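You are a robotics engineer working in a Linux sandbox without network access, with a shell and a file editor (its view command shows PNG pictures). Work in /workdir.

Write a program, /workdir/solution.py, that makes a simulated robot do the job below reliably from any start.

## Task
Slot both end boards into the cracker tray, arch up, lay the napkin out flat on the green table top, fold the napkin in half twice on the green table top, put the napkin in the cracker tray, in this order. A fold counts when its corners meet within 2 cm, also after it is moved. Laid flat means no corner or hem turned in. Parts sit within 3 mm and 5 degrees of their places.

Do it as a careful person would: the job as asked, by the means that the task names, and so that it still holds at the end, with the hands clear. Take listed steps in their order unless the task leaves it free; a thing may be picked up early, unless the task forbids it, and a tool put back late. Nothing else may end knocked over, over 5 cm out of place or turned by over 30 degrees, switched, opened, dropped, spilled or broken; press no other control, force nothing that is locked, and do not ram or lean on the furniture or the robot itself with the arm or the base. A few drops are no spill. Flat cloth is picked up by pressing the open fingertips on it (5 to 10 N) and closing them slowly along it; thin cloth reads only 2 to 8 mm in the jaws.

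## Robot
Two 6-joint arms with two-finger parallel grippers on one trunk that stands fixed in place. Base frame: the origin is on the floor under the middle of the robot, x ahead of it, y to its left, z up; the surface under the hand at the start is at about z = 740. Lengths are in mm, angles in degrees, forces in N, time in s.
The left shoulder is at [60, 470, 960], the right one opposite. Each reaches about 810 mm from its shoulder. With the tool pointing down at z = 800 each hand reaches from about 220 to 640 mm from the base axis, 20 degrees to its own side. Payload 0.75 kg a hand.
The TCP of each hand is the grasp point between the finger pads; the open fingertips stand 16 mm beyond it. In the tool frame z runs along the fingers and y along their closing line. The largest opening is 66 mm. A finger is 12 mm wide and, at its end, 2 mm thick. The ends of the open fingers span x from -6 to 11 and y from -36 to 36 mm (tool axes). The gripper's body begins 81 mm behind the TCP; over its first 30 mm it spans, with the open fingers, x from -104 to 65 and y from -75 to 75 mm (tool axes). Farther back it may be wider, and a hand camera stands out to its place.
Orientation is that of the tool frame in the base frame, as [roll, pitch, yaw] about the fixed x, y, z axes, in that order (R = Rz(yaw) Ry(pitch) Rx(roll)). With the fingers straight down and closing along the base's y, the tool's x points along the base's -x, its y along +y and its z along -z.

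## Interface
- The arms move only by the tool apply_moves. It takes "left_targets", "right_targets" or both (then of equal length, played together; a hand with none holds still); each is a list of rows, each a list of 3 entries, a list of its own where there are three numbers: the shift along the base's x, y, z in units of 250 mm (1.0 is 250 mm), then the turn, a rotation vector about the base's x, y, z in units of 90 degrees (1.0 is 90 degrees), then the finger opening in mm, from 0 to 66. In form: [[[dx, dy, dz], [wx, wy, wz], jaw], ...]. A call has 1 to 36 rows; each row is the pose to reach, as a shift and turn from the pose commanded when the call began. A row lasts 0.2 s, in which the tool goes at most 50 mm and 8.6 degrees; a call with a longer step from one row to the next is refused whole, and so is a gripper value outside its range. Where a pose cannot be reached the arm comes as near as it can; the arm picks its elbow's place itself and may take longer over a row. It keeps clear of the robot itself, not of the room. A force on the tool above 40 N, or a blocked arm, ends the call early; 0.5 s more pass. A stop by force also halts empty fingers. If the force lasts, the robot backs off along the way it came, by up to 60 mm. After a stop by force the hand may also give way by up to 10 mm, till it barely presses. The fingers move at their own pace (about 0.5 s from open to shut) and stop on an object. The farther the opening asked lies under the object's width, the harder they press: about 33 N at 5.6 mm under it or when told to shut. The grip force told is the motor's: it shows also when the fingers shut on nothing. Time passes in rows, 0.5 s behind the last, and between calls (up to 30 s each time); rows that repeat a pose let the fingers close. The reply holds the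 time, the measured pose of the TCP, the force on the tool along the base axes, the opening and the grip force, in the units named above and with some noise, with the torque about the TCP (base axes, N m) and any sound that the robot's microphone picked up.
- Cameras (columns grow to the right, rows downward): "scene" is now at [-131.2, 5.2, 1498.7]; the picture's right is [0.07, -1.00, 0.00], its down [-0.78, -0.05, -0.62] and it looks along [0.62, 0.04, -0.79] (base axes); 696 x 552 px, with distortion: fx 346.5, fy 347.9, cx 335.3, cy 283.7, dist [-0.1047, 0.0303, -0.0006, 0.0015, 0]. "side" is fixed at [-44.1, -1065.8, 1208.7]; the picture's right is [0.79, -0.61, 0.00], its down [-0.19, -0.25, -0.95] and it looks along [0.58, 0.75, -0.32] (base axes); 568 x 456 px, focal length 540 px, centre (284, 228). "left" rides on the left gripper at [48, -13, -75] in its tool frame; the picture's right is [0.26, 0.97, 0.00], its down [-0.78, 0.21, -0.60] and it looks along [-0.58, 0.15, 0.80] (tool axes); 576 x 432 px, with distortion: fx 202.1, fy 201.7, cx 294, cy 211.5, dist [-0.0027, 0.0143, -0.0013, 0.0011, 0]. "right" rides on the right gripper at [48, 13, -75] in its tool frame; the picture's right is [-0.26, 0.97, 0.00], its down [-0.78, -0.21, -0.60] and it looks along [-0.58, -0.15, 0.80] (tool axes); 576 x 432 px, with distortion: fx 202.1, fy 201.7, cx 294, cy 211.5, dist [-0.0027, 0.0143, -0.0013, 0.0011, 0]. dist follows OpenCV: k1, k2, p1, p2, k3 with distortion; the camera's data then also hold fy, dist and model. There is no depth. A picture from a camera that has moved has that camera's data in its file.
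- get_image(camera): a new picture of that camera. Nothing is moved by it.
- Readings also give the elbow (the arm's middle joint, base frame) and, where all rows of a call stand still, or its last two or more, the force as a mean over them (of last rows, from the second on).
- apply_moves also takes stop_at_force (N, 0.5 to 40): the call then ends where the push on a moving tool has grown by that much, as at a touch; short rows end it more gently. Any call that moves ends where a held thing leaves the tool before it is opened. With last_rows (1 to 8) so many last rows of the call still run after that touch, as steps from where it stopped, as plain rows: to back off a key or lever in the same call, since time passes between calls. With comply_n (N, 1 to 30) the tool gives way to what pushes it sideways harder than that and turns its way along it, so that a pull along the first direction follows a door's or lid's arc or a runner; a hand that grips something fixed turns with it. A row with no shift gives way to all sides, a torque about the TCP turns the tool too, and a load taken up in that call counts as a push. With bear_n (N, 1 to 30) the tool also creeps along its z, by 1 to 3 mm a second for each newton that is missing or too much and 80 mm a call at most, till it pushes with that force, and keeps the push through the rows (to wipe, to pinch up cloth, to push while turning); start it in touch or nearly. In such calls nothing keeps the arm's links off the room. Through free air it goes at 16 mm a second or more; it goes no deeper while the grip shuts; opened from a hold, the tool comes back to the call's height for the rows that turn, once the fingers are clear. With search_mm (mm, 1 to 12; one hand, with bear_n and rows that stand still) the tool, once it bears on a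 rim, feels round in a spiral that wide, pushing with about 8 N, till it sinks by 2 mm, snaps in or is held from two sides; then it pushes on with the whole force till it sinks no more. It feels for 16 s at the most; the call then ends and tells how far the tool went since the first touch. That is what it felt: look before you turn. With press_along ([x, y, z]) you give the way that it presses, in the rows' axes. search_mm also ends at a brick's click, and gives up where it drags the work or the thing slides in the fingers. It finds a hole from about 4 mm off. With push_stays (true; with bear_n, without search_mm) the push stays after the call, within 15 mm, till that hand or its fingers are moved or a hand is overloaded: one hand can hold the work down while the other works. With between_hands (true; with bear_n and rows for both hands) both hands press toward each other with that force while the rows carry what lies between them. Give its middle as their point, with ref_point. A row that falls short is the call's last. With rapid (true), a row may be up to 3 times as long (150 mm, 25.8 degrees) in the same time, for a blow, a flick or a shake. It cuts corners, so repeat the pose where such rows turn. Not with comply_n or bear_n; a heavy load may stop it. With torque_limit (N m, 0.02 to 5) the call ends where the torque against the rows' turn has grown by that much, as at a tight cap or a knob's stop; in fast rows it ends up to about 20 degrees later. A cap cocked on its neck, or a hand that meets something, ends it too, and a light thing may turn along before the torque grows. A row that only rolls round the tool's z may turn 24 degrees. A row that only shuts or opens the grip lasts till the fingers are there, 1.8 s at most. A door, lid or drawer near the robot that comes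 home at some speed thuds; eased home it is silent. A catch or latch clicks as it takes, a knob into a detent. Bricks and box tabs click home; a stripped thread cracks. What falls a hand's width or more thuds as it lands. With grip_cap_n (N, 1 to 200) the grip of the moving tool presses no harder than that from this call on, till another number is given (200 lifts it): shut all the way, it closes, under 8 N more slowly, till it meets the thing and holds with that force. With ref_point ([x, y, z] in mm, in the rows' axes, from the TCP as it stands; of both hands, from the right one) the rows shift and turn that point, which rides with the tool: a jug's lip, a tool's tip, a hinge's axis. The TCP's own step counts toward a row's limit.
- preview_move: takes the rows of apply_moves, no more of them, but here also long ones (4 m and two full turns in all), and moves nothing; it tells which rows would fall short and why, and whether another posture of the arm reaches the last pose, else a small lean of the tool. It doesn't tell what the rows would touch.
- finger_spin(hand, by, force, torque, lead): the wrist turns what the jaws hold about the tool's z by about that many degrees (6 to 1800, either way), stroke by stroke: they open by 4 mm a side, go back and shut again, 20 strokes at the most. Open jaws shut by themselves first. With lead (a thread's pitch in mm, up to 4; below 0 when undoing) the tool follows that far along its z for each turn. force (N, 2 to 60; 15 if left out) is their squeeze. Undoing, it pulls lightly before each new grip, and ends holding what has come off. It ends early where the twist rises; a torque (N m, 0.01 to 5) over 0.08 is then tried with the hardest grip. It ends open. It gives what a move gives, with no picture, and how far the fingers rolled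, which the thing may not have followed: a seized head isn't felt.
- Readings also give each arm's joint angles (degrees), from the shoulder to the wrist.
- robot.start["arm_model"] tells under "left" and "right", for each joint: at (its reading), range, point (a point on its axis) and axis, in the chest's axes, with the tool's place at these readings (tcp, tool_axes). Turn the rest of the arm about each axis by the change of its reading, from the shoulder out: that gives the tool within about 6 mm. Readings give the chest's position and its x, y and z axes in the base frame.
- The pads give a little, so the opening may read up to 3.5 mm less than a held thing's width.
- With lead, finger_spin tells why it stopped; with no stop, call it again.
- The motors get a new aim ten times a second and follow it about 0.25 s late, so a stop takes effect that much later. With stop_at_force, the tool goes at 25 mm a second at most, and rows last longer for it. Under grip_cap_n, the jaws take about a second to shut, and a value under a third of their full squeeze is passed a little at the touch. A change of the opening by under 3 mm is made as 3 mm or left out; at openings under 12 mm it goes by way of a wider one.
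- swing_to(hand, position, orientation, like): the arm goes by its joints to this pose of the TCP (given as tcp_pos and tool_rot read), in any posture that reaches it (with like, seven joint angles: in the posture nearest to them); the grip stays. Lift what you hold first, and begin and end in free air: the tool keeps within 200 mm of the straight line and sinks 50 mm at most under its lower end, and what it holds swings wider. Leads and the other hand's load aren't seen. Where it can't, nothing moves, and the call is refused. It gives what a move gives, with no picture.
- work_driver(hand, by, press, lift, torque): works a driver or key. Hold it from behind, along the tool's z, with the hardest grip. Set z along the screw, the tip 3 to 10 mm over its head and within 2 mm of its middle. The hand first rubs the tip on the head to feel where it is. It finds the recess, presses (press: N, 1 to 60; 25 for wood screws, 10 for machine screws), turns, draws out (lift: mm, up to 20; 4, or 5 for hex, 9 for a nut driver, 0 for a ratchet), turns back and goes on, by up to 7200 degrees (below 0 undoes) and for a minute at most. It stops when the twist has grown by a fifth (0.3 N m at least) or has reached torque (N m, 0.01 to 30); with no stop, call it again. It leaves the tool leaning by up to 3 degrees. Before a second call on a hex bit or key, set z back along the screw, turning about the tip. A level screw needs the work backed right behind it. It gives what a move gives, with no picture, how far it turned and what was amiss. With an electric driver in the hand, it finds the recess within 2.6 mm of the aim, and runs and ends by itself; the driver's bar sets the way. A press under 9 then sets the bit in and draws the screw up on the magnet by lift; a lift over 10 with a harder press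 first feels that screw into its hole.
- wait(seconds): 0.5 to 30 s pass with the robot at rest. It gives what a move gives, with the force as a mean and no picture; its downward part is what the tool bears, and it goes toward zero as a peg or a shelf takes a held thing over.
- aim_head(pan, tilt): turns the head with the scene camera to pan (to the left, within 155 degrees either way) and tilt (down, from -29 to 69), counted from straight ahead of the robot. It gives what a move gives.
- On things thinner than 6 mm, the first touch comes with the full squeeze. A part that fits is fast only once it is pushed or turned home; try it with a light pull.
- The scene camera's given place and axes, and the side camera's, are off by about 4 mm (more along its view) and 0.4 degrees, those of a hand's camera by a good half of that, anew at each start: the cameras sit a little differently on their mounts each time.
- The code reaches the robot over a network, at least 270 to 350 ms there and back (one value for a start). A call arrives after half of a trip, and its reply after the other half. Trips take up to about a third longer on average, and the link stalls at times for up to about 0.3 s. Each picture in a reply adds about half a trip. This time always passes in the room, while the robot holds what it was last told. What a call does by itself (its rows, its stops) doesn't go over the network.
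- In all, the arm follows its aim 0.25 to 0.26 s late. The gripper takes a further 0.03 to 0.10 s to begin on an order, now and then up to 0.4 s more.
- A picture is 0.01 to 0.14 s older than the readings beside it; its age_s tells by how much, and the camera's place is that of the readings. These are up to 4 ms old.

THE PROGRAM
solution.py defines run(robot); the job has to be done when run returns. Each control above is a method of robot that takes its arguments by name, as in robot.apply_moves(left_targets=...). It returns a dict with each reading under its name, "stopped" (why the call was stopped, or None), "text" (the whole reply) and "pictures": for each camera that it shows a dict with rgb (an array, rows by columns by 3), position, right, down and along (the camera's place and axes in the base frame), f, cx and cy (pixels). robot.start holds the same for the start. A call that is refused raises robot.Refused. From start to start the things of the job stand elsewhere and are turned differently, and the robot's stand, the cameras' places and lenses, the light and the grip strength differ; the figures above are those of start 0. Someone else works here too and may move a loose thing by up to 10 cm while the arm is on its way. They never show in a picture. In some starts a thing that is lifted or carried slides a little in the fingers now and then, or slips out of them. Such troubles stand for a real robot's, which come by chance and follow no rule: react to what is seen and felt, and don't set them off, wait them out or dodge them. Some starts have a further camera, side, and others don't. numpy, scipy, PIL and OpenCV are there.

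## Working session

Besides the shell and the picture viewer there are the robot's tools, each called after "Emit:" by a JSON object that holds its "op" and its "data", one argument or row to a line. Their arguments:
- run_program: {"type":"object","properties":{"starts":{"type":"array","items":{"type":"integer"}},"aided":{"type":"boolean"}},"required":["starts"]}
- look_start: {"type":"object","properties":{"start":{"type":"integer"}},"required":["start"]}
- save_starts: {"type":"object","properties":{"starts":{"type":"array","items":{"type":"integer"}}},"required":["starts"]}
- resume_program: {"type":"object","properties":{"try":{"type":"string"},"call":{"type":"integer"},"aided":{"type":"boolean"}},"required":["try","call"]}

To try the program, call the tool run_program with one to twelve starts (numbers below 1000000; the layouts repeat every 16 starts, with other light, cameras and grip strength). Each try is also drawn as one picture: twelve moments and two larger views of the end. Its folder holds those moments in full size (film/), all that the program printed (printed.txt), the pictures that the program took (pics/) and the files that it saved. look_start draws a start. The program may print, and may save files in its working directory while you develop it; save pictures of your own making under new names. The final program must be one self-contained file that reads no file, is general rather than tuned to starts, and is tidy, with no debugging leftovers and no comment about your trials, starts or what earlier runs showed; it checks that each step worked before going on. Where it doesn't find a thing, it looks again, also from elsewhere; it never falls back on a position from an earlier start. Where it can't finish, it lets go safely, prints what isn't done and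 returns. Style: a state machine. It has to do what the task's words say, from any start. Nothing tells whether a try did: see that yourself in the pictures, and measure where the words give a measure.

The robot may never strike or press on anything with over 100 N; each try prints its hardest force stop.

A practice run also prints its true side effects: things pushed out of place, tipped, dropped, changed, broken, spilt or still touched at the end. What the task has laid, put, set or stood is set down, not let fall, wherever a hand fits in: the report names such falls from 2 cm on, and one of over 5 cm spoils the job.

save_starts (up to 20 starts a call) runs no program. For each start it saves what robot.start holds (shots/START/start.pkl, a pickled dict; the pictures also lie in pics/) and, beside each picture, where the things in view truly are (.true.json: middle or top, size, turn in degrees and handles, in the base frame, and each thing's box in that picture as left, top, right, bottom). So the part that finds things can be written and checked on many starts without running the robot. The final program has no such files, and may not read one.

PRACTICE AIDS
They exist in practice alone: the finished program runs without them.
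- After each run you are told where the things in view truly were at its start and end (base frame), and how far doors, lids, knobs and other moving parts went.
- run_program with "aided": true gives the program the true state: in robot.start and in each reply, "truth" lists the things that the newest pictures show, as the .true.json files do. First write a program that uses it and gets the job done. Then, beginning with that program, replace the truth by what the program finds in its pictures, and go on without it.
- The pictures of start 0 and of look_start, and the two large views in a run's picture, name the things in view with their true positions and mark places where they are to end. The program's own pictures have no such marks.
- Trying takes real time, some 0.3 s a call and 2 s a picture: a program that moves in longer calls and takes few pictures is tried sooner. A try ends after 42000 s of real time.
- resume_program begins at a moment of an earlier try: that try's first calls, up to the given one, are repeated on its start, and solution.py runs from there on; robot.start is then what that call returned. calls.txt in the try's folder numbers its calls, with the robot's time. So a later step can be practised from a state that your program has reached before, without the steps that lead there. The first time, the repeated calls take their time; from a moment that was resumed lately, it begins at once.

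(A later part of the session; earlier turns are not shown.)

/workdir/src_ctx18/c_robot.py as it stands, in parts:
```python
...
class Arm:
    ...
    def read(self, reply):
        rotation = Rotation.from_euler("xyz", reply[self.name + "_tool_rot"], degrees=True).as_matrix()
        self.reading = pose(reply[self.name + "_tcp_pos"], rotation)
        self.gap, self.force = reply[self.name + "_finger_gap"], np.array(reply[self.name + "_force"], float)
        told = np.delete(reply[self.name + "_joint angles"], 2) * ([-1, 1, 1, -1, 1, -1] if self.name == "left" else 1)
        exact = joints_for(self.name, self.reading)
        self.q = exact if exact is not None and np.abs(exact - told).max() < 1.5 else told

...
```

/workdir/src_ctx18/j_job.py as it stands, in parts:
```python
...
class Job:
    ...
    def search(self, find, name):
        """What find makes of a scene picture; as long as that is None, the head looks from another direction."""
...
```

```bash
cd /workdir; cat dev/trace.py dev/e43.py dev/sq.py; ls runs | tail -20; cat runs/063_start0/dev.txt | cut -c1-260 | tail -20
```

```text
def safe(f,*a,**k):
    try: f(*a,**k)
    except Exception as e: note('HOOK FAILED',repr(e))
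def wrapm(owner,name,after=None,before=None):
    f=getattr(owner,name) if not isinstance(owner,dict) else owner[name]
    def g(*a,**k):
        if before: safe(before,*a,**k)
        try: r=f(*a,**k)
        except Setback as e:
            note('SETBACK in',name,e); raise
        if after: safe(after,r,*a,**k)
        return r
    if isinstance(owner,dict): owner[name]=g
    else: setattr(owner,name,g)
def tb():
    return [(t['name'][:5],t['centre'],t['yaw'],t['tilt']) for n in ('cracker tray','end board') for t in R.thing(n)]
def keepjob(J):
    d=dict(head=J.rig.head_error,arms={a.name:(a.offsets,a.mount,a.side,a.jaw) for a in (J.left,J.right)},floor=(J.left.floor,J.right.floor),
      tray=None if J.tray is None else J.tray[0].frame.world,extra=None if J.tray is None else J.tray[0].frame.world,grip=J.joiner.grip,
      vars={k:v for k,v in vars(J).items() if k not in('rig','arms','left','right','joiner','hands','tray','table','cloth','plan')})
    try: pickle.dump(d,open('state_%d.pkl'%(len(R.log)-1),'wb'))
    except Exception as e: note('keep failed',e)
    R.save()
def restorejob(J,path):
    d=pickle.load(open(path,'rb')); restore(J.rig,path); vars(J).update(d.get('vars',{}))
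    J.tray=tray_bodies(d['extra'],J.seated); J.joiner.grip=d.get('grip'); J.left.floor,J.right.floor=d.get('floor',(0,0))
def trace_states():
    for n in STATES:
        wrapm(Job,n,before=lambda J,n=n:(note('=====',n),keepjob(J)))
def watch_after(r,J,shots,free,others=()):
    held=[b for b in free if b.frame.parent is shots[0].hand]
    D=inverse(J.drift)@J.arm.pose
    note('watch',(r*100).round().tolist(),'drift',D[:3,3]-J.arm.pose[:3,3],turn_vector(J.drift[:3,:3].T))
    note('   fit',[(b.frame.world[:3,3].round(1).tolist(),round(yaw_of(b.frame.world),1)) for b in free],[b.frame.play.change for b in held],'true',tb())
wrapm(Joiner,'measure',watch_after)
wrapm(Joiner,'go',lambda r,J,path,**k:note('go err',(inverse(J.drift)@J.arm.pose)[:3,3]-path[-1][:3,3],turn_vector((inverse(J.drift)@J.arm.pose)[:3,:3]@path[-1][:3,:3].T),'F',J.arm.force,'gap',J.arm.gap))
wrapm(Joiner,'take',lambda r,J,*a:note('took gap',J.arm.gap,'F',J.arm.force,J.grip[:3,3],tb()))
wrapm(Joiner,'pull',lambda r,J,*a:note('pulled',tb()))
wrapm(Joiner,'lift',lambda r,J,*a:note('lifted',J.arm.gap,tb()))
wrapm(Joiner,'seat',lambda r,J,*a:note('seated',tb()))
wrapm(globals(),'plan_pull',lambda r,*a:note('plan pull',r[0][1,3],yaw_of(r[0])))
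wrapm(globals(),'calibrate',lambda r,rig,sc,views,t:note('calib',len(views),r[:3,3],yaw_of(r),rig.left.offsets,rig.right.offsets,tb()))
trace_states()
def nap():
    n=R.thing('napkin')
    return (n[0]['own_corners'],'top',n[0]['top_z'],'open',n[0]['lies_open']) if n else ('unseen',)
def naps():
    n=R.thing('napkin')
    if not n: return 'unseen'
    C=np.array(n[0]['own_corners']); D=spatial.distance.pdist(C)
    return ' '.join('(%d,%d,%d)'%(c[0],c[1],c[2]-740) for c in C)+' top %d open %.2f d %s'%(n[0]['top_z']-740,n[0]['lies_open'],np.sort(D).round().astype(int))
def st(arms): return ' '.join('%s tip %s F %s gap %.1f fl %.1f'%(a.name[0],a.tip.round(),a.force.round(),a.gap,a.floor) for a in arms)
def view_after(r,J):
    c=J.cloth; note('VIEW',naps(),'stowed',J.table.stowed is not None,'near',J.table.near)
    if c is not None: note('   cloth',c.corners[:,:2].round().astype(int).tolist(),'len',c.lengths.round(),'blunt',c.blunt.round(),'rag',c.ragged.round(),'area %.2f skew %.0f flaws %.1f'%(c.share,c.skew,c.flaws(J.table.near)))
wrapm(Job,'view_napkin',view_after)
wrapm(Hands,'pinch',lambda r,H,poses,*a:note('pinch',st(poses),naps()))
wrapm(Hands,'follow',lambda r,H,paths,*a,**k:note('follow',st(paths),naps()))
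wrapm(Hands,'release',lambda r,H,arms,*a,**k:note('released',naps()))
wrapm(Hands,'draw',lambda r,H,paths,*a,**k:note('drawn',naps()))
wrapm(Hands,'unpinch',lambda r,H,arms,*a,**k:note('unpinched',naps()))
wrapm(Hands,'stretch',lambda r,H,a,b:(note('stretched',st([a,b]),'span %.0f'%np.linalg.norm(a.tip-b.tip)),H.rig.look()))
def posenote(poses): return ' '.join('%s %s yaw %.0f lean %.0f%s'%(a.name[0],tip_of(T)[:2].round(),tool_yaw(T),math.degrees(math.acos(min(-T[2,2],1))),' askew'*bool(askew(T))) for a,T in poses.items())
wrapm(Hands,'take',before=lambda H,poses,*a,**k:note('take',posenote(poses)))
wrapm(Hands,'draw',before=lambda H,S:note('stroke',*['%s by %s'%(posenote({a:T}),d[:2].round()) for a,(T,d) in S.items()]))
def laynote(lay): return 'end %s line %d travel %s run %d'%(lay.end[:2],lay.line,lay.travel[:2],lay.run)
wrapm(globals(),'plan_opening',lambda r,t,p,h,way:note('lay',laynote(r[0]),'FLIP' if r[0].way!=way else '',posenote({a:P[-1] for a,P in r[1].items()})))
wrapm(globals(),'plan_fold',lambda r,*a:note('lay',r and laynote(r[1])))
wrapm(Cloth,'edges',lambda r,*a:note('edges',[(round(float(c),1),a[:2].astype(int).tolist(),b[:2].astype(int).tolist()) for c,a,b in r[:3]]))
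wrapm(Job,'inspect',lambda r,J:note('END',naps(),tb()))
wrapm(Hands,'lay_out',lambda r,H,paths,*a:note('laid out',naps()))
wrapm(Hands,'bear',lambda r,H,rows,f:note('  bear',f,*['%s tip %s tilt %.1f gap %.1f'%(a.name[0],a.tip.round(1),tilt_of(a.pose),a.gap) for a in rows]))
wrapm(globals(),'find_corner',lambda r,s,c,o:note('corner',c,'->',r,'out',o[:2]))
wrapm(Hands,'twist',lambda r,H,*a:note('twisted',naps()),before=lambda H,a,A,B:note('twist',posenote({a:A}),posenote({a:B})))
wrapm(Hands,'bite',lambda r,H,arm,*a:H.rig.look(arm))
CAP=6000
def experiment(R):
    J=Job(R); state='orient'; seq=''
    while state!='done':
        if time.time()-R.t0>CAP and state in('hang','drag','smooth','retrieve'): seq+='$'; break
        seq+={'spread':'','check_fold':'','set_down':'!','smooth':'m','stow':'T','fold':'F','fetch_board':'b','seat_board':'','orient':'','count_boards':'?'}.get(state,state[0])
        state=J.step(state)
    keepjob(J); print(seq,J.steps_done,naps()[-62:])
# sequence of top-down views with the action that led to each: sq.py RUN start [first last]
from v import *
import sys
run,s=sys.argv[1:3]; a,b=(int(x) for x in (sys.argv[3:5] or (0,9999))); W=int(os.environ.get('W',235)); PX=int(os.environ.get('PX',300)); ims=[]
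L=load_log('%s_start%s'%(run,s)); t=open('/workdir/runs/%s_start%s/dev.txt'%(run,s)).read().split('\n')
st=sorted(glob.glob('/workdir/runs/%s_start%s/state_*.pkl'%(run,s)),key=lambda f:int(f[:-4].split('_')[-1]))[-1]
act=''; prev=None
def num(x): return [float(v) for v in re.findall(r'-?[\d.]+',x)]
for i,l in enumerate(t):
    m=re.search(r'===== (\w+)',l)
    if m and m[1] not in('spread','check_fold'): act+=m[1][:2]+' '
    if prev is not None:
        im,px=prev
        if '] take ' in l:
            for p in re.findall(r'[lr] \[([^\]]*)\]',l): cv2.drawMarker(im,px(num(p)),(255,0,255),cv2.MARKER_CROSS,10,2)
        if '] stroke ' in l:
            for p,d in re.findall(r'[lr] \[([^\]]*)\][^\[]*\[([^\]]*)\]',l): cv2.arrowedLine(im,px(num(p)),px(np.add(num(p),num(d))),(255,0,0),2,tipLength=.25)
    if '] lay end' in l and 'travel' in l: act+=('^' if num(l[l.index('travel'):])[0]>0 else 'v')+('F' if 'FLIP' in l else '')+' '
    if ' VIEW (' in l:
        k=int(l[1:l.index(' ')]); prev=None
        if not a<=k<=b: act=''; continue
        C=np.array([[float(x) for x in m.split(',')] for m in re.findall(r'\(([-\d,]+)\)',l)])
        g,sh=shot_at(L,k,st); m=np.array([x for x in L[k][2]['truth'] if x['name']=='napkin'][0]['centre'][:2])
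        u,v=np.meshgrid(np.linspace(W,-W,PX),np.linspace(W,-W,PX),indexing='ij')
        P=np.c_[(m[0]+u).ravel(),(m[1]+v).ravel(),np.full(u.size,743.)]
        im=cv2.remap(sh.rgb,*sh.pixels(P).reshape(PX,PX,2).astype(np.float32).transpose(2,0,1),cv2.INTER_CUBIC)[:,:,::-1].clip(0,255).astype(np.uint8).copy()
        px=lambda c,m=m:(int((W-c[1]+m[1])/2/W*PX),int((W-c[0]+m[0])/2/W*PX))
        for c in C: cv2.circle(im,px(c),3,(0,0,255),-1)
        fl=re.search(r'flaws ([\d.]+)',t[i+1]); 
        cv2.rectangle(im,(0,0),(PX,15),(0,0,0),-1)
        cv2.putText(im,'%s@%d %s f%s o%s t%s'%(s,k,act[-14:],fl and fl[1],re.search(r'open ([\d.]+)',l)[1][1:],re.search(r'top (\d+)',l)[1]),(2,11),0,.4,(255,255,255)); ims.append(im); prev=im,px; act=''
R=1500//PX; ims+=[ims[0]*0]*(-len(ims)%R)
cv2.imwrite(os.environ.get('O','/workdir/v/a.png'),np.vstack([np.hstack(ims[k:k+R]) for k in range(0,len(ims),R)]))
055_start0
056_start0
057_start0
058_start0
059_start0
060_start0
061_start32
061_start33
061_start35
061_start36
061_start38
061_start39
061_start40
061_start41
061_start42
061_start43
061_start45
061_start47
062_start0
063_start0
[8 t185 r158] stretched l tip [ 415.  189. 1110.] F [-7.  5. -4.] gap 2.1 fl 1.5 r tip [ 420.  -90. 1116.] F [-1. -2. -3.] gap 1.7 fl 2.1 span 280
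[9 t185 r162] lay end [270.  50.] line 90 travel [-1.  0.] run 385  l [305. 189.] yaw 89 lean 0 r [305. -89.] yaw -90 lean 0
[10 t189 r197] follow l tip [ 659.  189. 1042.] F [-0.  0.  2.] gap 2.1 fl 1.5 r tip [ 655.  -88. 1042.] F [-10.  -6.  -4.] gap 1.7 fl 2.1 (659,208,270) (664,-95,260) (664,-116,28) (658,222,34) top 318 open 0.12 d [233 236 303 338 389 404]
[11 t194 r262] follow l tip [342. 188. 761.] F [ 1. -0.  2.] gap 2.1 fl 1.5 r tip [343. -88. 760.] F [2. 1. 2.] gap 1.5 fl 2.1 (313,196,34) (355,-118,1) (616,-127,3) (614,222,1) top 40 open 0.82 d [261 304 319 349 427 444]
[12 t197 r296] follow l tip [343. 189. 747.] F [ 4. -3. -2.] gap 2.1 fl 1.5 r tip [343. -87. 749.] F [ 3.  6. -1.] gap 1.7 fl 2.1 (310,202,16) (366,-120,1) (615,-127,4) (613,221,1) top 28 open 0.81 d [249 304 327 348 421 449]
[13 t198 r315]   bear 4 l tip [344.3 188.5 746. ] tilt 0.1 gap 2.1 r tip [344.4 -87.2 748.8] tilt 0.0 gap 1.7
[14 t201 r340]   bear 4 l tip [313.3 185.3 744.2] tilt 6.0 gap 35.5 r tip [325.  -90.1 744. ] tilt -6.4 gap 34.8
[15 t202 r351] laid out (269,197,18) (374,-115,1) (615,-123,4) (607,225,1) top 23 open 0.86 d [241 330 340 348 412 471]
[17 t207 r363] VIEW (269,197,18) (374,-115,1) (615,-123,4) (607,225,1) top 23 open 0.86 d [241 330 340 348 412 471] stowed False near 248.0
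[17 t207 r363]    cloth [[336, -122], [622, -121], [609, 227], [310, 212]] len [286. 349. 299. 335.] blunt [9. 4. 2. 1.] rag [11.  2.  2. 31.] area 0.87 skew -13 flaws 6.8
[17 t207 r363] stroke l [393. 167.] yaw 138 lean 0 by [-125.    0.] r [393. -77.] yaw -130 lean 0 by [-125.    0.]
[21 t218 r400]   bear 4 l tip [393.1 167.1 742.2] tilt 0.3 gap 12.0 r tip [393.4 -76.8 742.5] tilt 0.1 gap 11.8
[23 t222 r447] drawn (227,179,-94) (261,-112,2) (500,-120,4) (488,226,1) top 12 open 0.78 d [239 282 308 346 407 417]
[25 t228 r468] VIEW (228,179,-94) (261,-112,2) (500,-120,4) (488,226,1) top 12 open 0.78 d [239 281 308 346 407 416] stowed False near 248.0
[25 t228 r468]    cloth [[223, -119], [510, -119], [490, 227], [222, 208]] len [286. 346. 269. 326.] blunt [10.  5.  2. 17.] rag [ 4.  5.  4. 15.] area 0.80 skew 2 flaws 8.9
[25 t228 r468] stroke l [476. 207.] yaw 154 lean 18 by [128.   0.] r [491. -98.] yaw -146 lean 27 by [128.   0.]
[29 t238 r511]   bear 4 l tip [478.9 205.2 743.9] tilt 0.2 gap 12.0 r tip [490.5 -97.6 744.7] tilt 0.1 gap 12.0
[31 t243 r549] drawn (268,214,1) (309,-121,1) (627,-116,4) (615,223,1) top 17 open 0.98 d [318 337 339 347 460 488]
[33 t249 r562] VIEW (268,214,1) (309,-121,1) (627,-116,4) (615,223,1) top 17 open 0.98 d [318 337 339 347 460 488] stowed False near 248.0
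[33 t249 r562]    cloth [[285, -128], [631, -115], [615, 225], [269, 218]] len [346. 340. 346. 347.] blunt [27.  2.  1.  4.] rag [11.  2.  2. 14.] area 1.02 skew -9 flaws 2.7
```

```bash
cd /workdir
cat > dev/tab.py <<'E'
# table of views with the action before: tab.py RUN starts
import re,sys
for s in sys.argv[2:]:
    t=open('/workdir/runs/%s_start%s/dev.txt'%(sys.argv[1],s)).read().split('\n'); act=''; out=[]
    for i,l in enumerate(t):
        m=re.search(r'===== (\w+)',l)
        if m and m[1] not in('spread','check_fold','orient','fetch_board','seat_board'): act+={'smooth':'m','set_down':'!','fold':'F','stow':'T','draw_back':'B','drag':'d'}.get(m[1],m[1][0])
        if '] lay end' in l and 'travel' in l and 'F' not in act: act+='^' if float(re.findall(r'-?[\d.]+',l[l.index('travel'):])[0])>0 else 'v'
        if ' VIEW (' in l:
            fl=re.search(r'flaws ([\d.]+)',t[i+1]); ar=re.search(r'area ([\d.]+)',t[i+1])
            out.append('%s:%s'%(act,'-' if not fl else fl[1] if float(ar[1])>.8 else 'a%d'%(100*float(ar[1])))); act=''
    print(s,' '.join(out))
E
python3 dev/tab.py 061 32 33 35 36 38 39 40 41 43 45 47
```

```text
32 :a28 d:a44 h^:2.6 m:2.3 m:4.2 hv:7.0 h^:0.8 F:a26 a:a26 Ti:-
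33 
35 :a30 d:a71 h^:3.5 mhv:16.6 hv:10.8 hv:4.9 m:5.5 h^!:a28 hv:a71 h!:a67 hd:a75 d:a68 h^:3.1 m:2.4 m:3.6 hv:3.1 m:1.3 F:a26 a:a26 a:a25 Ti:-
36 :a26 d:a40 h^:a70 hv:a68 hv:a63 hv:a54 hv:a79 h!:a26 hv:a33 h^:a64 h!:a34 d:a34 h^:a62
38 :a25 d:a37 h!:a38 hv:a53 h^:2.9 m:5.3 hv:4.2 m:3.8 m:3.6 hv!:a66 h^:2.4 m:3.4 m:3.2 m:3.1 hv:3.6 m:2.5 m:4.0 hv:7.0 h^:5.3 hv:7.3
39 :a28 d:a34 hv:a59 h^:1.7 m:1.3 F:a27 :a27 hv:a27 h!:a20 h^:a40 h!:a26 h!:a20 hv:a19
40 :a26 d:a36 h^:a75 hv:7.3 h^:1.1 F:a27 :a27 hv:a28 h^:a32 h^:2.7 m:2.0 m:2.0 mhv:4.2 m:2.4 m:1.5 F:a26 :a26 hv:a24
41 c:a32 d:a65 h^:4.7 m:4.7 m:3.3 m:3.4 hv:5.3 m:4.1 m:1.9 m:16.8 hv:1.1 F:a26 a:a27 Ti:-
43 :a31 d:a74 h^:4.4 m:4.4 m:4.3 hv:3.8 m:3.3 m:3.7 h^:1.0 F:a27 a:a27 Ti:-
45 :a23 d:a68 h^:5.4 m:4.0 m:4.5 hv:4.8 m:4.8 m:5.0 h!:6.2 h^:7.8 hv:1.5 m:1.7 m:1.5 F:a26 a:a28 Ti:-
47 :a26 d:a43 hv:8.0 h^:4.3 mhv:1.9 m:3.0 m:3.6 hv:4.2 mh^:2.7 m:2.6 mhv:1.1 F:a27 :a27 hv:a26 hv:a60
```

```bash
cd /workdir; python3 - <<'E'
import re,glob
rows=set()
for f in sorted(glob.glob('runs/0[2-6]*_start*/dev.txt')):
    t=open(f).read().split('\n')
    for i,l in enumerate(t[:-1]):
        if ' VIEW (' in l and 'flaws' in t[i+1] and ' d [' in l:
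            fl=float(re.search(r'flaws ([\d.]+)',t[i+1])[1])
            if fl<2.0:
                rows.add((fl,f[5:16].replace('_start','_').strip('/'),l[1:l.index(' ')],l[l.index('top'):l.index('stowed')],t[i+1][t[i+1].index('len'):t[i+1].index('flaws')].replace('.','').replace('  ',' ')))
seen=set()
for r in sorted(rows):
    if r[3] in seen: continue
    seen.add(r[3]); print(*r)
E
```

```text
Traceback (most recent call last):
  File "<stdin>", line 9, in <module>
ValueError: substring not found
```

```bash
cd /workdir; cat > dev/fl.py <<'E'
import re,glob,sys
rows=set()
for f in sorted(glob.glob('/workdir/runs/%s_start*/dev.txt'%sys.argv[1])):
    t=open(f).read().split('\n')
    for i,l in enumerate(t[:-1]):
        if ' VIEW (' in l and 'flaws' in t[i+1] and ' d [' in l and 'stowed' in l and 'len' in t[i+1]:
            fl=float(re.search(r'flaws ([\d.]+)',t[i+1])[1])
            if fl<float(sys.argv[2]):
                rows.add((fl,f[14:25].replace('_start','_').strip('/'),l[1:l.index(' ')],l[l.index('top'):l.index('stowed')],t[i+1][t[i+1].index('len'):t[i+1].index('flaws')].replace('. ',' ').replace('.]',']').replace('  ',' ')))
seen=set()
for r in sorted(rows):
    if r[3] in seen: continue
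    seen.add(r[3]); print(*r)
E
python3 dev/fl.py '0[2-6]*' 1.75
```

```text
0.8 061_32 139 top 6 open 1.00 d [344 345 346 347 488 490]  len [346 346 344 347] blunt [1 1 1 2] rag [1 3 1 2] area 1.04 skew -6 
1.0 061_43 152 top 9 open 1.00 d [334 338 347 347 480 486]  len [340 338 347 351] blunt [3 7 1 3] rag [5 8 1 2] area 1.02 skew 1 
1.1 061_40 128 top 13 open 0.97 d [328 335 338 342 472 478]  len [341 337 348 343] blunt [10 11 11 4] rag [5 9 3 8] area 1.00 skew 4 
1.1 061_41 186 top 16 open 0.97 d [319 336 343 347 473 478]  len [335 346 345 334] blunt [10 4 3 3] rag [8 3 1 9] area 0.99 skew -14 
1.1 061_47 202 top 13 open 0.99 d [334 338 344 345 476 486]  len [346 341 344 349] blunt [11 6 9 3] rag [6 2 2 3] area 1.03 skew -15 
1.1 062_0 1 top 10 open 0.99 d [334 346 346 347 485 486]  len [344 348 345 337] blunt [2 3 0 1] rag [3 3 2 9] area 1.02 skew -4 
1.3 061_35 270 top 9 open 1.00 d [340 341 344 346 484 486]  len [344 344 345 346] blunt [3 2 3 6] rag [3 2 2 6] area 1.03 skew -4 
1.3 061_39 120 top 16 open 0.98 d [323 326 340 343 455 485]  len [345 343 343 344] blunt [ 8 13 2 4] rag [ 3 10 1 6] area 1.02 skew 11 
1.5 061_40 248 top 10 open 0.99 d [322 325 326 328 436 483]  len [340 342 340 344] blunt [ 2 13 2 14] rag [3 7 3 3] area 1.01 skew 2 
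1.5 061_45 194 top 9 open 0.97 d [322 325 334 336 453 478]  len [347 344 339 340] blunt [15 11 2 5] rag [5 5 6 4] area 1.01 skew -14 
1.5 061_45 210 top 9 open 0.98 d [327 331 334 338 456 484]  len [349 339 345 349] blunt [15 8 1 8] rag [4 4 3 4] area 1.03 skew -16 
1.7 061_39 112 top 16 open 0.96 d [307 324 333 342 439 483]  len [331 349 345 338] blunt [11 16 8 5] rag [12 10 3 10] area 0.99 skew 24 
1.7 061_45 202 top 9 open 0.98 d [329 329 330 336 457 479]  len [352 341 337 348] blunt [17 8 2 7] rag [3 4 6 6] area 1.02 skew -10 
```

```bash
cd /workdir; cat dev/t61.py dev/t63.py dev/v.py; cat dev/dry.py | head -70
```

```text
from v import *
import time,multiprocessing as mp
def pn(poses): return ' '.join('%s%s y%.0f l%.0f%s'%(a.name[0],tip_of(T)[:2].round().astype(int),tool_yaw(T),math.degrees(math.acos(min(-T[2,2],1))),'A'*bool(askew(T))) for a,T in poses.items())
class Sq: pass
def one(s):
    g=start_rig(s); sh=g.look(); tray=find_tray(sh,[]); t=Table(sh,tray); arms=(g.left,g.right); home=free_middle(t); out='%d near %d home %s stowed %s seated %s'%(s,t.near,home[:2],t.stowed is not None,seated_boards(sh,tray))
    C=home+np.array([[-1,-1,0],[1,-1,0],[1,1,0],[-1,1,0]])*173; t0=time.time()
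    p=plan_fold(t,arms,C,tray)
    if p is None: return out+' NO FOLD'
    poses,lay,paths=p
    out+='\n   F %s -> %s line %d run %d (%.0fs)'%(pn(poses),pn({a:p[-1] for a,p in paths.items()}),lay.line,lay.run,time.time()-t0)
    sw=swing_path(t,g.left,paths[g.left][-1],tip_of(paths[g.right][-1]),lay.travel)[g.left]; out+=' swing lean %.0f'%max(math.degrees(math.acos(min(-T[2,2],1))) for T in sw)
    c0=lay.end+15*lay.travel; q=Sq(); q.corners=np.array([c0,c0-173*lay.across,c0-173*(lay.across+lay.travel),c0-173*lay.travel]); o=-unit(lay.travel+lay.across)
    p=plan_twist(t,arms,q,o,tray)
    if p is None: return out+' NO TWIST'
    a,A,B=p; ang=wrap(tool_yaw(B)-tool_yaw(A)); m=q.corners.mean(0)+(touch_of(B)-touch_of(A))*[1,1,0]; o=rot_z(ang)@o; D=m+o*HALF_DIAGONAL; H=Haul(tray,m)
    out+='\n   T %s by %.0f %s gap %.0f side %d rim %d'%(pn({a:A}),ang,(m-q.corners.mean(0))[:2].round(),tray_distance(tray,D),H.side,H.rim)
    T=plan_bite(t,g.right,D,o,H)
    if T is None: return out+' NO BITE %s'%D[:2].round()
    P=H.path(g.right,T); tb=tray_bodies(tray,[-1,1]); out+=" clear %.0f"%min(b.clearance(apply(Q,hand_points(16))) for b in tb for Q in P)
    return out+' B %s -> %s'%(pn({g.right:T}),pn({g.right:P[-1]}))
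if __name__=='__main__':
    with mp.Pool(2) as p: print('\n'.join(p.map(one,[int(a) for a in sys.argv[1:]] or range(16))))
from v import *
import multiprocessing as mp
def one(s):
    g=start_rig(s); sh=g.look(); tray=find_tray(sh,[]); t=Table(sh,tray); arms=(g.left,g.right); home=free_middle(t); out='%d home %s\n'%(s,home[:2])
    for dx,yaw in ((-8,0),(10,0),(30,0),(15,8),(15,-8)):
        row=''
        for dy in range(-15,106,15):
            C=home+[dx,dy,0]+np.array([[-1,-1,0],[1,-1,0],[1,1,0],[-1,1,0]])@rot_z(yaw).T*173; m=(C+np.roll(C,-1,0))/2
            gr=list(filter(None,[fold_grasp(t,arms,m[[k,k+2]]) for k in(0,1)]))
            row+=' %3.0f'%min(g[0] for g in gr) if gr else '   -'
        out+='  dx%3d y%3d %s\n'%(dx,yaw,row)
    return out
if __name__=='__main__':
    with mp.Pool(2) as p: print(''.join(p.map(one,[int(a) for a in sys.argv[1:]] or range(16))))
from u import *
import re
for f in sorted(glob.glob('/workdir/src/[b-y]_*.py')): exec(compile(open(f).read(),f,'exec'))
def draw(shot,bodies,others=(),k=2,crop=None):
    im=cv2.resize(shot.rgb[:,:,::-1].astype(np.uint8),None,fx=k,fy=k,interpolation=cv2.INTER_CUBIC)
    for c in cv2.findContours(shot.hidden,cv2.RETR_LIST,cv2.CHAIN_APPROX_NONE)[0]: cv2.polylines(im,[c*k],True,(255,128,0),1)
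    A=[]
    for b in bodies:
        e=Edges(shot,b,list(bodies)+list(others))
        if not len(e.at): continue
        e.seek_edge(1.5); A.append(e.at)
        for p,w,m in zip(e.at,e.weight/e.density,e.misses()):
            cv2.circle(im,tuple(np.round(((p+.5)*k-.5)*16).astype(int)),14,(255,255,0) if w>.3 and abs(m)<.8 else (0,0,255),-1,cv2.LINE_AA,4)
    if crop and A:
        A=np.vstack(A); a=np.maximum((A.min(0)-crop)*k,0).astype(int); b=((A.max(0)+crop)*k).astype(int); im=im[a[1]:b[1],a[0]:b[0]]
    return im
class Fake:
    class Refused(Exception): pass
    def __init__(s,start): s.start=start
    def get_image(s,camera): return {'pictures':s.start['pictures']}
def start_rig(s): return Rig(Fake(pickle.load(open(f'/workdir/shots/{s}/start.pkl','rb'))))
def start_truth(s): return json.load(open(f'/workdir/shots/{s}/pics/000_scene.true.json'))['things']
def load_log(run):
    d=glob.glob(f'/workdir/runs/{run}*')[0] if not os.path.isdir(run) else run
    L=pickle.load(open(d+'/log.pkl','rb')); files=sorted(glob.glob(d+'/pics/*.png'))
    by={}
    for f in files: by.setdefault(os.path.basename(f)[:-4].split('_')[1],[]).append(f)
    for cam,fs in by.items():
        ents=[e[2]['pictures'][cam] for e in L if cam in (e[2].get('pictures') or {})]
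        for p,f in zip(ents[::-1],fs[::-1]): p['rgb']=cv2.imread(f)[:,:,::-1].copy(); p['file']=f
    return L
class Replay:
    class Refused(Exception): pass
    def __init__(s,L,at=0):
        s.L=L; s.k=at
        s.start=[e[2] for e in L[:at+1] if 'left_tcp_pos' in e[2]][-1]; s.truth=L[at][2].get('truth')
    def thing(s, name): return [t for t in s.truth or [] if t["name"] == name and "centre" in t]
    def __getattr__(s,name):
        def f(**k):
            s.k+=1; n,_,r,_=s.L[s.k]
            assert n==name,(s.k,n,name)
            if 'refused' in r: raise s.Refused(r['refused'])
            if r.get('truth'): s.truth=r['truth']
            return r
        return f
def restore(rig, path):
    d = pickle.load(open(path, "rb")); rig.head_error = d["head"]; rig.head_doubt=(1.0,0.12)
    for a in (rig.left, rig.right): a.offsets, a.mount, a.side, a.jaw = d["arms"][a.name]
    return d["extra"]
def shot_at(L,k,state=None,**kw):
    g=Rig(Replay(L,k-1))
    if state: restore(g,state)
    cam=L[k][1]['camera']
    return g,g.look(None if cam=='scene' else getattr(g,cam),**kw)
# dry run of the built solution.py on a dummy robot: dry.py picture...
from dummy import *
os.makedirs('/tmp/dry',exist_ok=True); os.chdir('/tmp/dry')
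st=pickle.load(open('/workdir/shots/9/start.pkl','rb'))
fs=sys.argv[1:] or ['008_start9/pics/068']
G={}; exec(compile(open('/workdir/solution.py').read(),'solution.py','exec'),G)
G['Job'].orient=lambda J:(J.search(J.track_tray,'t'),os.environ.get('FIRST','spread'))[1]
G['find_corner']=lambda s,c,o:c
D=Dummy(st,None); pics=[picture('/workdir/runs/'+f+'_scene.png') for f in fs]; D.pic=pics[0]
view=G['Job'].view_napkin
def nxt(J):
    if pics: D.pic=pics.pop(0)
    return view(J)
G['Job'].view_napkin=nxt
G['run'](D)
t=open('dev.txt').read(); print(len(t.split('\n')),'lines;',[l[:150] for l in t.split('\n') if 'HOOK' in l or 'SETBACK' in l or 'Error' in l][:4])
```

```bash
cd /workdir; for s in 32 35 41 43 45; do echo == $s; awk '/===== stow/{f=1} f' runs/061_start$s/dev.txt | grep -E "corner|pinch|follow|released|END" | cut -c1-210; done; cat dev/ff.py | head -30; python3 dev/ff.py 061 32 35 39 40 41 43 45 47
```

```text
== 32
[167 t415 r2596] corner [ 384.3 -102.7  744. ] -> [ 384.5 -105.   744. ] out [ 0.1 -1. ]
[173 t424 r2641] pinch r tip [380. -79. 742.] F [0. 1. 2.] gap 3.0 fl 1.2 (381,-102,17) (381,-97,1) (380,-98,15) (378,-79,13) top 34 open 0.23 d [ 5 14 17 19 22 24]
[174 t425 r2658] follow r tip [381. -79. 768.] F [-0. -1. -3.] gap 3.0 fl 1.2 (382,-101,43) (383,-96,26) (381,-98,41) (379,-78,39) top 57 open 0.23 d [ 4 15 18 20 23 24]
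[177 t432 r2757] follow r tip [ 447. -395.  840.] F [-5. -1.  1.] gap 2.6 fl 1.2 (455,-415,117) (451,-407,91) (453,-412,115) (442,-395,112) top 126 open 0.15 d [ 4 20 24 25 26 27]
[178 t434 r2793] follow r tip [ 478. -432.  754.] F [-4. -1.  2.] gap 2.6 fl 1.2 (487,-449,33) (485,-444,8) (485,-446,31) (472,-431,26) top 49 open 0.18 d [ 4 20 23 24 26 26]
[180 t437 r2842] released (491,-451,21) (483,-440,9) (489,-451,17) (471,-441,17) top 43 open 0.20 d [ 4 14 15 18 21 23]
[182 t444 r2862] END (491,-451,21) (483,-440,9) (489,-451,17) (471,-441,17) top 43 open 0.20 d [ 4 14 15 18 21 23] [('crack', [415.0, -349.0, 761.0], -9.0, 0), ('end b', [397.0, -463.0, 777.0], -9.0, 0), ('end 
== 35
[307 t837 r6291] corner [428.1 -64.3 744. ] -> [425.3 -63.2 744. ] out [ 0.2 -1. ]
[312 t846 r6339] pinch r tip [425. -41. 742.] F [ -7. -12.  12.] gap 6.4 fl 0.9 (424,-40,29) (421,-46,3) (421,-48,1) (423,-44,1) top 29 open 0.24 d [ 3  3  4 27 28 29]
[313 t848 r6369] follow r tip [425. -39. 761.] F [ 5.  4. -3.] gap 2.2 fl 0.9 (422,-38,50) (423,-43,24) (422,-45,17) (422,-48,1) top 50 open 0.24 d [ 7 16 24 26 34 50]
[316 t854 r6512] follow r tip [ 455. -313.  812.] F [-4. -1.  1.] gap 2.2 fl 0.9 (453,-305,102) (457,-313,78) (458,-316,70) (366,-115,1) top 102 open 0.19 d [  9  26  34 231 232 232]
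[317 t856 r6556] follow r tip [ 494. -341.  756.] F [-5. -2.  3.] gap 2.2 fl 0.9 (491,-332,46) (497,-340,23) (499,-343,14) (363,-100,16) top 66 open 0.23 d [ 10  25  35 267 275 278]
[319 t865 r6686] released (501,-334,43) (499,-347,21) (496,-347,9) (363,-100,17) top 65 open 0.24 d [ 12  26  37 273 281 282]
[321 t872 r6709] END (501,-334,43) (499,-347,21) (496,-347,9) (363,-100,17) top 65 open 0.24 d [ 12  26  37 273 281 282] [('crack', [423.0, -256.0, 761.0], -95.0, 0), ('end b', [307.0, -245.0, 777.0], -95.0, 0)
== 41
[214 t530 r3387] corner [ 351.6 -124.4  745.1] -> [ 351.3 -124.6  745.1] out [ 0. -1.]
[225 t545 r3458] pinch r tip [ 354. -101.  743.] F [-2. -6. 10.] gap 1.6 fl 2.4 (358,-97,4) (358,-103,1) (353,-93,1) (356,-82,8) top 27 open 0.26 d [ 7  7 11 13 16 22]
[226 t546 r3477] follow r tip [ 353. -100.  762.] F [ 0.  0. -2.] gap 1.6 fl 2.4 (357,-95,23) (357,-102,19) (351,-95,16) (356,-80,21) top 37 open 0.26 d [ 8  9 10 15 17 22]
[229 t553 r3586] follow r tip [ 397. -348.  819.] F [-4. -2.  0.] gap 1.3 fl 2.4 (395,-344,82) (399,-349,79) (384,-355,87) (385,-326,74) top 92 open 0.22 d [ 7 16 18 22 27 32]
[230 t555 r3633] follow r tip [ 436. -376.  755.] F [-3. -1.  2.] gap 1.3 fl 2.4 (433,-372,18) (438,-377,16) (424,-389,14) (429,-361,12) top 33 open 0.26 d [ 7 13 19 19 20 29]
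[232 t558 r3691] released (433,-377,26) (421,-373,11) (424,-387,20) (432,-361,19) top 34 open 0.26 d [15 17 17 18 20 27]
[234 t564 r3711] END (433,-377,26) (421,-373,11) (424,-387,20) (432,-361,19) top 34 open 0.26 d [15 17 17 18 20 27] [('crack', [361.0, -299.0, 761.0], -89.0, 0), ('end b', [244.0, -300.0, 777.0], -89.0, 0), ('e
== 43
[180 t441 r2743] corner [391.9 -83.8 742.3] -> [390.1 -84.3 742.3] out [ 0. -1.]
[185 t449 r2787] pinch r tip [389. -61. 740.] F [-5. -7. 14.] gap 3.4 fl -0.9 (394,-67,8) (396,-65,0) (395,-65,1) (394,-63,1) top 25 open 0.25 d [1 2 3 7 8 8]
[186 t450 r2803] follow r tip [393. -53. 766.] F [-0. -0. -3.] gap 1.7 fl -0.9 (399,-59,36) (399,-58,26) (399,-58,26) (399,-56,27) top 47 open 0.25 d [ 0  2  2  9 10 10]
[189 t456 r2909] follow r tip [ 430. -318.  815.] F [-4. -1.  1.] gap 1.7 fl -0.9 (438,-321,86) (438,-321,75) (438,-321,76) (437,-319,76) top 93 open 0.22 d [ 1  2  2 10 10 11]
[190 t458 r2942] follow r tip [ 468. -351.  751.] F [-4. -0.  3.] gap 1.7 fl -0.9 (475,-353,23) (476,-353,13) (476,-353,13) (475,-352,14) top 33 open 0.24 d [ 0  2  2  9 10 10]
[192 t461 r2977] released (476,-362,17) (472,-360,9) (474,-358,9) (477,-358,11) top 31 open 0.25 d [3 4 6 7 9 9]
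[194 t468 r2997] END (476,-362,17) (472,-360,9) (474,-358,9) (477,-358,11) top 31 open 0.25 d [3 4 6 7 9 9] [('crack', [401.0, -269.0, 761.0], -93.0, 0), ('end b', [285.0, -262.0, 777.0], -93.0, 0), ('end b', [
== 45
[238 t606 r3954] corner [367.6 -66.1 744.4] -> [366.4 -64.9 744.4] out [ 0.1 -1. ]
[244 t615 r4005] pinch r tip [364. -41. 742.] F [ -9. -12.  14.] gap 2.2 fl 1.9 (368,-43,9) (385,-11,2) (369,-40,8) (368,-36,5) top 30 open 0.25 d [ 3  5  8 30 34 37]
[245 t616 r4022] follow r tip [362. -36. 762.] F [ 4.  5. -2.] gap 2.0 fl 1.9 (366,-38,29) (381,-19,13) (367,-34,27) (366,-30,24) top 50 open 0.25 d [ 5  5  9 22 25 29]
[248 t622 r4110] follow r tip [ 386. -294.  815.] F [-5. -2.  1.] gap 2.0 fl 1.9 (395,-294,84) (352,-112,12) (394,-290,83) (392,-288,79) top 102 open 0.20 d [  4   5   8 193 196 200]
[249 t624 r4137] follow r tip [ 427. -328.  754.] F [-4. -1.  1.] gap 2.0 fl 1.9 (436,-326,26) (351,-112,12) (434,-322,24) (432,-321,20) top 84 open 0.23 d [  5   5   9 224 226 231]
[251 t627 r4174] released (430,-334,23) (351,-112,12) (436,-323,20) (430,-325,10) top 84 open 0.24 d [ 12  13  16 227 228 236]
[253 t634 r4199] END (430,-334,23) (351,-112,12) (436,-323,20) (430,-325,10) top 84 open 0.24 d [ 12  13  16 227 228 236] [('crack', [363.0, -238.0, 761.0], -94.0, 0), ('end b', [247.0, -231.0, 777.0], -94.0, 0
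import sys,re,glob
run=sys.argv[1]
for s in sys.argv[2:]:
    t=open('/workdir/runs/%s_start%s/dev.txt'%(run,s)).read().split('\n'); on=False; last=''
    for i,l in enumerate(t):
        if ' VIEW ' in l: last=l; lc=t[i+1]
        if '===== fold' in l:
            on=True; print('#',s,re.sub(r' stowed.*','',last[last.index('VIEW')+5:]), lc[lc.index('len'):]); continue
        if on and '=====' in l: on=False
        if on and 'bear' not in l and ' lay end' not in l:
            l=re.sub(r'F \[[^\]]*\] ','',l); l=re.sub(r' fl [-\d.]+','',l); l=re.sub(r'\[(\d+) t\d+ r\d+\]',r'\1',l); l=re.sub(r' open [\d.]+','',l); l=re.sub(r'\. +',' ',l).replace('tip ','').replace('.]',']').replace('[ ','[')
            l=re.sub(r' (2|3|4)\d\d (2|3|4)\d\d (3|4)\d\d (3|4)\d\d\]',']',l)
            print('  ',l[:150])
# 32 (261,227,1) (251,-119,2) (596,-130,5) (608,214,1) top 6 open 1.00 d [344 345 346 347 488 490] len [346. 346. 344. 347.] blunt [1. 1. 1. 2.] rag [1. 3. 1. 2.] area 1.04 skew -6 flaws 0.8
   139 take l [434 206] yaw -91 lean 5 r [428 -109] yaw -91 lean 0
   144 pinch l [444 200 743] gap 4.4 r [435 -105 743] gap 2.2 (288,227,1) (280,-121,2) (581,-131,7) (592,215,1) top 18 d [301 304]
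   145 follow l [448 199 761] gap 1.9 r [435 -105 757] gap 2.2 (296,230,1) (279,-118,2) (581,-131,7) (592,215,1) top 36 d [296 302]
   146 follow l [525 268 909] gap 1.9 r [523 -48 910] gap 2.2 (525,284,12) (518,-61,15) (530,-65,16) (525,281,12) top 187 d [ 3  13]
   147 follow l [301 267 748] gap 1.9 r [301 -46 749] gap 2.2 (453,286,1) (455,-60,1) (455,-63,6) (456,284,2) top 24 d [ 4   6]
   149 released (453,286,1) (455,-60,1) (455,-62,6) (455,284,2) top 20 d [ 3   5]
   151 follow l [322 -31 807] gap 1.9 (454,-54,7) (453,-62,1) (453,-65,7) (440,-49,4) top 80 d [7 10 11 15 19 21]
   152 follow l [307 -50 754] gap 1.9 (453,-67,7) (449,-66,1) (449,-69,6) (433,-57,3) top 29 d [5  6  7 18 20 23]
   154 released (452,-68,7) (449,-66,1) (449,-69,6) (433,-57,3) top 26 d [3  6  7 18 20 22]
# 35 (250,232,9) (593,251,1) (607,-95,1) (266,-108,5) top 9 open 1.00 d [340 341 344 346 484 486] len [344. 344. 345. 346.] blunt [3. 2. 3. 6.] rag [3. 2. 2. 6.] area 1.03 skew -4 flaws 1.3
   270 take l [429 222] yaw -88 lean 5 r [442 -97] yaw -88 lean 10
   275 pinch l [437 217 740] gap 2.4 r [448 -89 743] gap 8.6 (279,240,10) (582,249,1) (592,-99,1) (290,-102,3) top 20 d [302 303]
   276 follow l [437 217 758] gap 2.4 r [453 -83 768] gap 2.0 (281,241,9) (581,250,1) (597,-96,1) (299,-102,5) top 42 d [298 300]
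   277 follow l [532 296 905] gap 2.4 r [535 -25 910] gap 2.0 (509,310,16) (521,316,16) (552,-25,15) (505,-18,16) top 184 d [13  48]
   278 follow l [311 293 744] gap 2.4 r [311 -24 753] gap 2.0 (458,311,1) (459,316,1) (462,-31,1) (453,-32,2) top 27 d [ 5   9]
   280 released (457,312,1) (458,317,1) (462,-30,1) (453,-32,2) top 21 d [ 5   9]
   282 follow l [334 -10 805] gap 2.4 (463,-20,13) (463,-25,8) (461,-30,1) (453,-30,1) top 82 d [7  8  9 13 16 19]
   283 follow l [315 -24 747] gap 2.2 (463,-20,15) (464,-27,7) (462,-30,1) (454,-30,1) top 23 d [7  8 11 12 17 19]
   285 released (462,-21,15) (462,-27,7) (460,-30,1) (453,-31,1) top 16 d [7  7 10 12 17 19]
# 39 (655,199,1) (312,196,2) (312,-144,1) (637,-123,1) top 16 open 0.98 d [323 326 340 343 455 485] len [345. 343. 343. 344.] blunt [ 8. 13.  2.  4.] rag [ 3. 10.  1.  6.] area 1.02 skew 11 flaws 1.3
   120 take l [483 181] yaw -91 lean 5 r [478 -132] yaw -91 lean 0
   125 pinch l [487 180 742] gap 2.0 r [487 -128 746] gap 2.0 (638,205,1) (334,194,2) (339,-147,1) (632,-132,1) top 17 d [293 304]
   126 follow l [486 180 757] gap 2.0 r [490 -125 767] gap 2.0 (638,205,1) (334,194,2) (341,-148,1) (633,-134,1) top 38 d [292 304]
   127 follow l [613 237 912] gap 2.0 r [554 -70 916] gap 2.0 (630,252,18) (622,246,18) (555,-87,23) (560,-77,34) top 190 d [10  16]
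   128 follow l [389 274 747] gap 2.0 r [331 -33 751] gap 2.0 (545,266,1) (541,260,1) (478,-76,2) (480,-69,2) top 24 d [ 7   7]
   130 released (545,266,1) (540,260,1) (478,-76,2) (481,-69,2) top 24 d [ 8   8]
   132 follow l [351 -20 802] gap 2.0 (463,-81,10) (480,-63,6) (477,-76,1) (477,-71,2) top 77 d [5  9 14 17 19 25]
   133 follow l [339 -33 750] gap 2.0 (461,-92,4) (480,-74,6) (477,-79,1) (477,-75,2) top 26 d [4  5  8 21 23 26]
   135 released (459,-92,4) (478,-74,6) (476,-80,1) (476,-75,2) top 26 d [5  5  8 21 24 26]
# 40 (606,238,1) (271,240,1) (279,-102,1) (607,-100,3) top 13 open 0.97 d [328 335 338 342 472 478] len [341. 337. 348. 343.] blunt [10. 11. 11.  4.] rag [5. 9. 3. 8.] area 1.00 skew 4 flaws 1.1
   128 take l [449 221] yaw -91 lean 5 r [444 -82] yaw -91 lean 5
   133 pinch l [453 219 742] gap 5.4 r [453 -76 742] gap 2.4 (595,249,1) (295,241,1) (304,-103,1) (601,-98,3) top 18 d [297 300]
   134 follow l [454 218 762] gap 2.0 r [455 -74 762] gap 2.4 (595,248,1) (298,241,1) (304,-103,1) (600,-99,3) top 39 d [296 297]
   135 follow l [593 300 906] gap 2.0 r [591 -7 901] gap 2.4 (593,320,13) (587,316,12) (603,-7,15) (609,-25,13) top 181 d [ 7  19]
   136 follow l [374 297 748] gap 2.0 r [371 -7 751] gap 2.4 (522,317,2) (516,316,1) (512,-29,4) (519,-29,8) top 26 d [ 6   8]
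   138 released (520,317,2) (516,316,1) (512,-29,4) (520,-29,8) top 23 d [ 4   9]
   140 follow l [390 6 802] gap 1.7 (499,-44,4) (519,-17,4) (511,-30,2) (519,-30,5) top 77 d [9 13 15 19 24 34]
   141 follow l [377 -7 750] gap 1.7 (497,-52,1) (518,-29,4) (512,-31,1) (519,-33,3) top 27 d [4  7  8 26 29 31]
   143 released (494,-54,1) (515,-31,4) (510,-33,1) (517,-34,3) top 27 d [4  6  7 26 31 31]
# 40 (248,-97,1) (571,-55,1) (562,270,8) (242,231,0) top 10 open 0.99 d [322 325 326 328 436 483] len [340. 342. 340. 344.] blunt [ 2. 13.  2. 14.] rag [3. 7. 3. 3.] area 1.01 skew 2 flaws 1.5
   248 take l [401 239] yaw -86 lean 10 r [421 -72] yaw -86 lean 0
   253 pinch l [409 236 743] gap 2.0 r [426 -67 741] gap 7.5 (273,-99,1) (556,-58,1) (551,270,10) (266,233,0) top 20 d [286 288]
   254 follow l [411 236 762] gap 2.0 r [430 -62 764] gap 2.0 (277,-97,1) (556,-57,1) (550,270,9) (269,234,0) top 40 d [282 283]
   255 follow l [584 302 909] gap 2.0 r [582 -11 902] gap 1.7 (565,-27,13) (569,-11,25) (592,320,19) (587,307,24) top 184 d [15  20]
   256 follow l [363 303 744] gap 2.0 r [366 -6 755] gap 1.7 (497,-31,1) (493,-5,2) (510,320,12) (508,313,9) top 30 d [ 8  26]
   258 released (497,-31,1) (493,-4,2) (509,320,11) (507,313,9) top 20 d [ 8  27]
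   260 follow l [383 9 806] gap 2.0 (494,-34,1) (492,-8,1) (497,-38,4) (510,-6,1) top 80 d [6 18 26 31 32 35]
   261 follow l [372 -5 750] gap 2.0 (495,-36,1) (492,-10,1) (498,-43,1) (510,-7,1) top 26 d [8 18 26 33 34 38]
   263 released (495,-36,1) (492,-10,1) (498,-43,1) (510,-7,1) top 23 d [8 18 26 33 34 38]
# 41 (238,210,1) (246,-109,3) (582,-122,11) (585,221,1) top 16 open 0.97 d [319 336 343 347 473 478] len [335. 346. 345. 334.] blunt [10.  4.  3.  3.] rag [8. 3. 1. 9.] area 0.99 skew -14 flaws 1.1
   186 take l [410 197] yaw -88 lean 10 r [423 -112] yaw -88 lean 0
   191 pinch l [418 191 741] gap 3.1 r [427 -106 744] gap 8.1 (268,222,1) (268,-125,2) (568,-130,8) (574,213,1) top 18 d [300 306]
   192 follow l [422 189 761] gap 1.8 r [429 -104 761] gap 1.8 (279,225,1) (267,-121,2) (572,-128,9) (574,213,1) top 37 d [295 305]
   193 follow l [501 252 905] gap 1.8 r [501 -59 903] gap 1.8 (508,275,10) (490,-64,7) (501,-77,24) (512,265,9) top 182 d [11  24]
   194 follow l [282 252 746] gap 1.8 r [281 -54 755] gap 1.8 (437,276,1) (435,-68,1) (425,-77,8) (444,265,2) top 24 d [13  15]
   196 released (437,276,1) (435,-68,1) (426,-76,8) (443,266,2) top 23 d [12  14]
   198 follow l [302 -38 804] gap 1.8 (438,-72,3) (425,-88,1) (414,-96,8) (427,-63,2) top 80 d [14 15 21 25 34 36]
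   199 follow l [287 -56 749] gap 1.8 (432,-83,3) (416,-94,1) (405,-102,8) (418,-73,2) top 27 d [15 17 20 21 32 33]
   201 released (428,-84,3) (412,-95,1) (400,-103,8) (414,-75,2) top 34 d [16 17 20 20 32 34]
# 43 (262,232,1) (264,-115,1) (602,-107,1) (609,227,1) top 9 open 1.00 d [334 338 347 347 480 486] len [340. 338. 347. 351.] blunt [3. 7. 1. 3.] rag [5. 8. 1. 2.] area 1.02 skew 1 flaws 1.0
   152 take l [432 210] yaw -90 lean 5 r [430 -103] yaw -90 lean 0
   157 pinch l [441 206 741] gap 2.1 r [438 -97 741] gap 2.1 (290,233,1) (290,-115,1) (572,-126,1) (595,218,1) top 18 d [282 305]
   158 follow l [442 205 759] gap 1.9 r [441 -94 759] gap 1.9 (294,234,1) (295,-114,1) (570,-126,1) (595,217,1) top 36 d [275 301]
   159 follow l [533 277 908] gap 1.9 r [531 -36 903] gap 2.1 (539,295,10) (525,-49,17) (547,-50,16) (548,290,14) top 184 d [11  22]
   160 follow l [311 280 746] gap 1.9 r [313 -32 753] gap 2.1 (467,300,1) (462,-48,1) (461,-51,1) (470,295,3) top 29 d [ 3   6]
   162 released (467,300,1) (463,-47,1) (461,-50,1) (469,295,3) top 23 d [ 4   6]
   164 follow l [333 -17 803] gap 1.9 (472,-31,3) (463,-46,1) (461,-50,1) (463,-30,2) top 79 d [4  9 16 18 20 22]
   165 follow l [317 -32 747] gap 1.9 (477,-36,3) (463,-46,1) (461,-50,1) (469,-36,2) top 25 d [4  8 12 16 17 21]
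   167 released (477,-37,3) (463,-46,1) (461,-50,1) (468,-35,3) top 22 d [4  9 12 17 17 21]
# 45 (228,273,1) (247,-57,1) (574,-65,1) (566,269,1) top 9 open 0.98 d [327 331 334 338 456 484] len [349. 339. 345. 349.] blunt [15.  8.  1.  8.] rag [4. 4. 3. 4.] area 1.03 skew -16 flaws 1.5
   210 take l [393 247] yaw -88 lean 5 r [401 -66] yaw -88 lean 0
   215 pinch l [405 241 744] gap 3.6 r [408 -61 743] gap 2.2 (266,280,1) (277,-52,1) (562,-73,1) (556,272,1) top 20 d [286 290]
   216 follow l [405 241 762] gap 2.4 r [410 -58 762] gap 2.2 (274,284,1) (278,-47,1) (562,-72,1) (555,272,1) top 38 d [281 285]
   217 follow l [504 302 910] gap 2.4 r [502 -12 906] gap 2.2 (505,338,23) (508,3,27) (498,-12,16) (508,323,13) top 186 d [18  21]
   218 follow l [281 302 746] gap 2.4 r [280 -10 752] gap 2.2 (414,340,1) (419,8,2) (438,-13,1) (426,330,2) top 25 d [16  28]
   220 released (413,342,1) (419,10,3) (438,-11,1) (424,331,2) top 22 d [16  28]
   222 follow l [301 6 809] gap 2.4 (425,-18,2) (419,10,1) (435,-13,1) (423,-16,1) top 86 d [3 11 12 26 28 29]
   223 follow l [287 -11 752] gap 2.4 (423,-29,1) (416,8,1) (431,-16,1) (418,-26,1) top 29 d [6 15 16 28 34 38]
   225 released (423,-28,1) (416,8,1) (432,-16,1) (418,-25,1) top 18 d [6 15 17 29 33 37]
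# 47 (314,345,1) (650,270,1) (582,-61,1) (246,18,1) top 13 open 0.99 d [334 338 344 345 476 486] len [346. 341. 344. 349.] blunt [11.  6.  9.  3.] rag [6. 2. 2. 3.] area 1.03 skew -15 flaws 1.1
   202 take l [485 298] yaw -100 lean 0 r [428 -6] yaw -88 lean 10
   207 pinch l [491 295 745] gap 6.2 r [434 1 743] gap 6.2 (342,347,1) (636,272,1) (563,-65,1) (268,11,1) top 19 d [303 305]
   208 follow l [492 294 762] gap 1.9 r [436 2 761] gap 1.9 (342,346,1) (637,268,1) (555,-67,1) (275,10,1) top 34 d [290 305]
   209 follow l [512 372 905] gap 1.6 r [506 63 904] gap 1.9 (500,384,6) (513,367,8) (513,25,26) (478,61,11) top 177 d [21  52]
   210 follow l [293 376 748] gap 1.6 r [293 65 749] gap 1.9 (438,386,1) (441,368,2) (417,25,1) (421,44,1) top 22 d [18  19]
   212 released (438,387,1) (441,370,1) (417,30,1) (420,47,1) top 21 d [17  17]
   214 follow l [314 80 809] gap 1.6 (443,66,1) (424,60,5) (413,26,1) (419,46,1) top 84 d [15 20 21 31 36 50]
   215 follow l [299 64 752] gap 1.6 (435,55,1) (416,50,4) (409,21,1) (415,41,1) top 33 d [10 20 21 24 30 43]
   217 released (434,54,2) (415,50,5) (408,21,1) (414,41,1) top 36 d [10 20 21 24 30 42]
```

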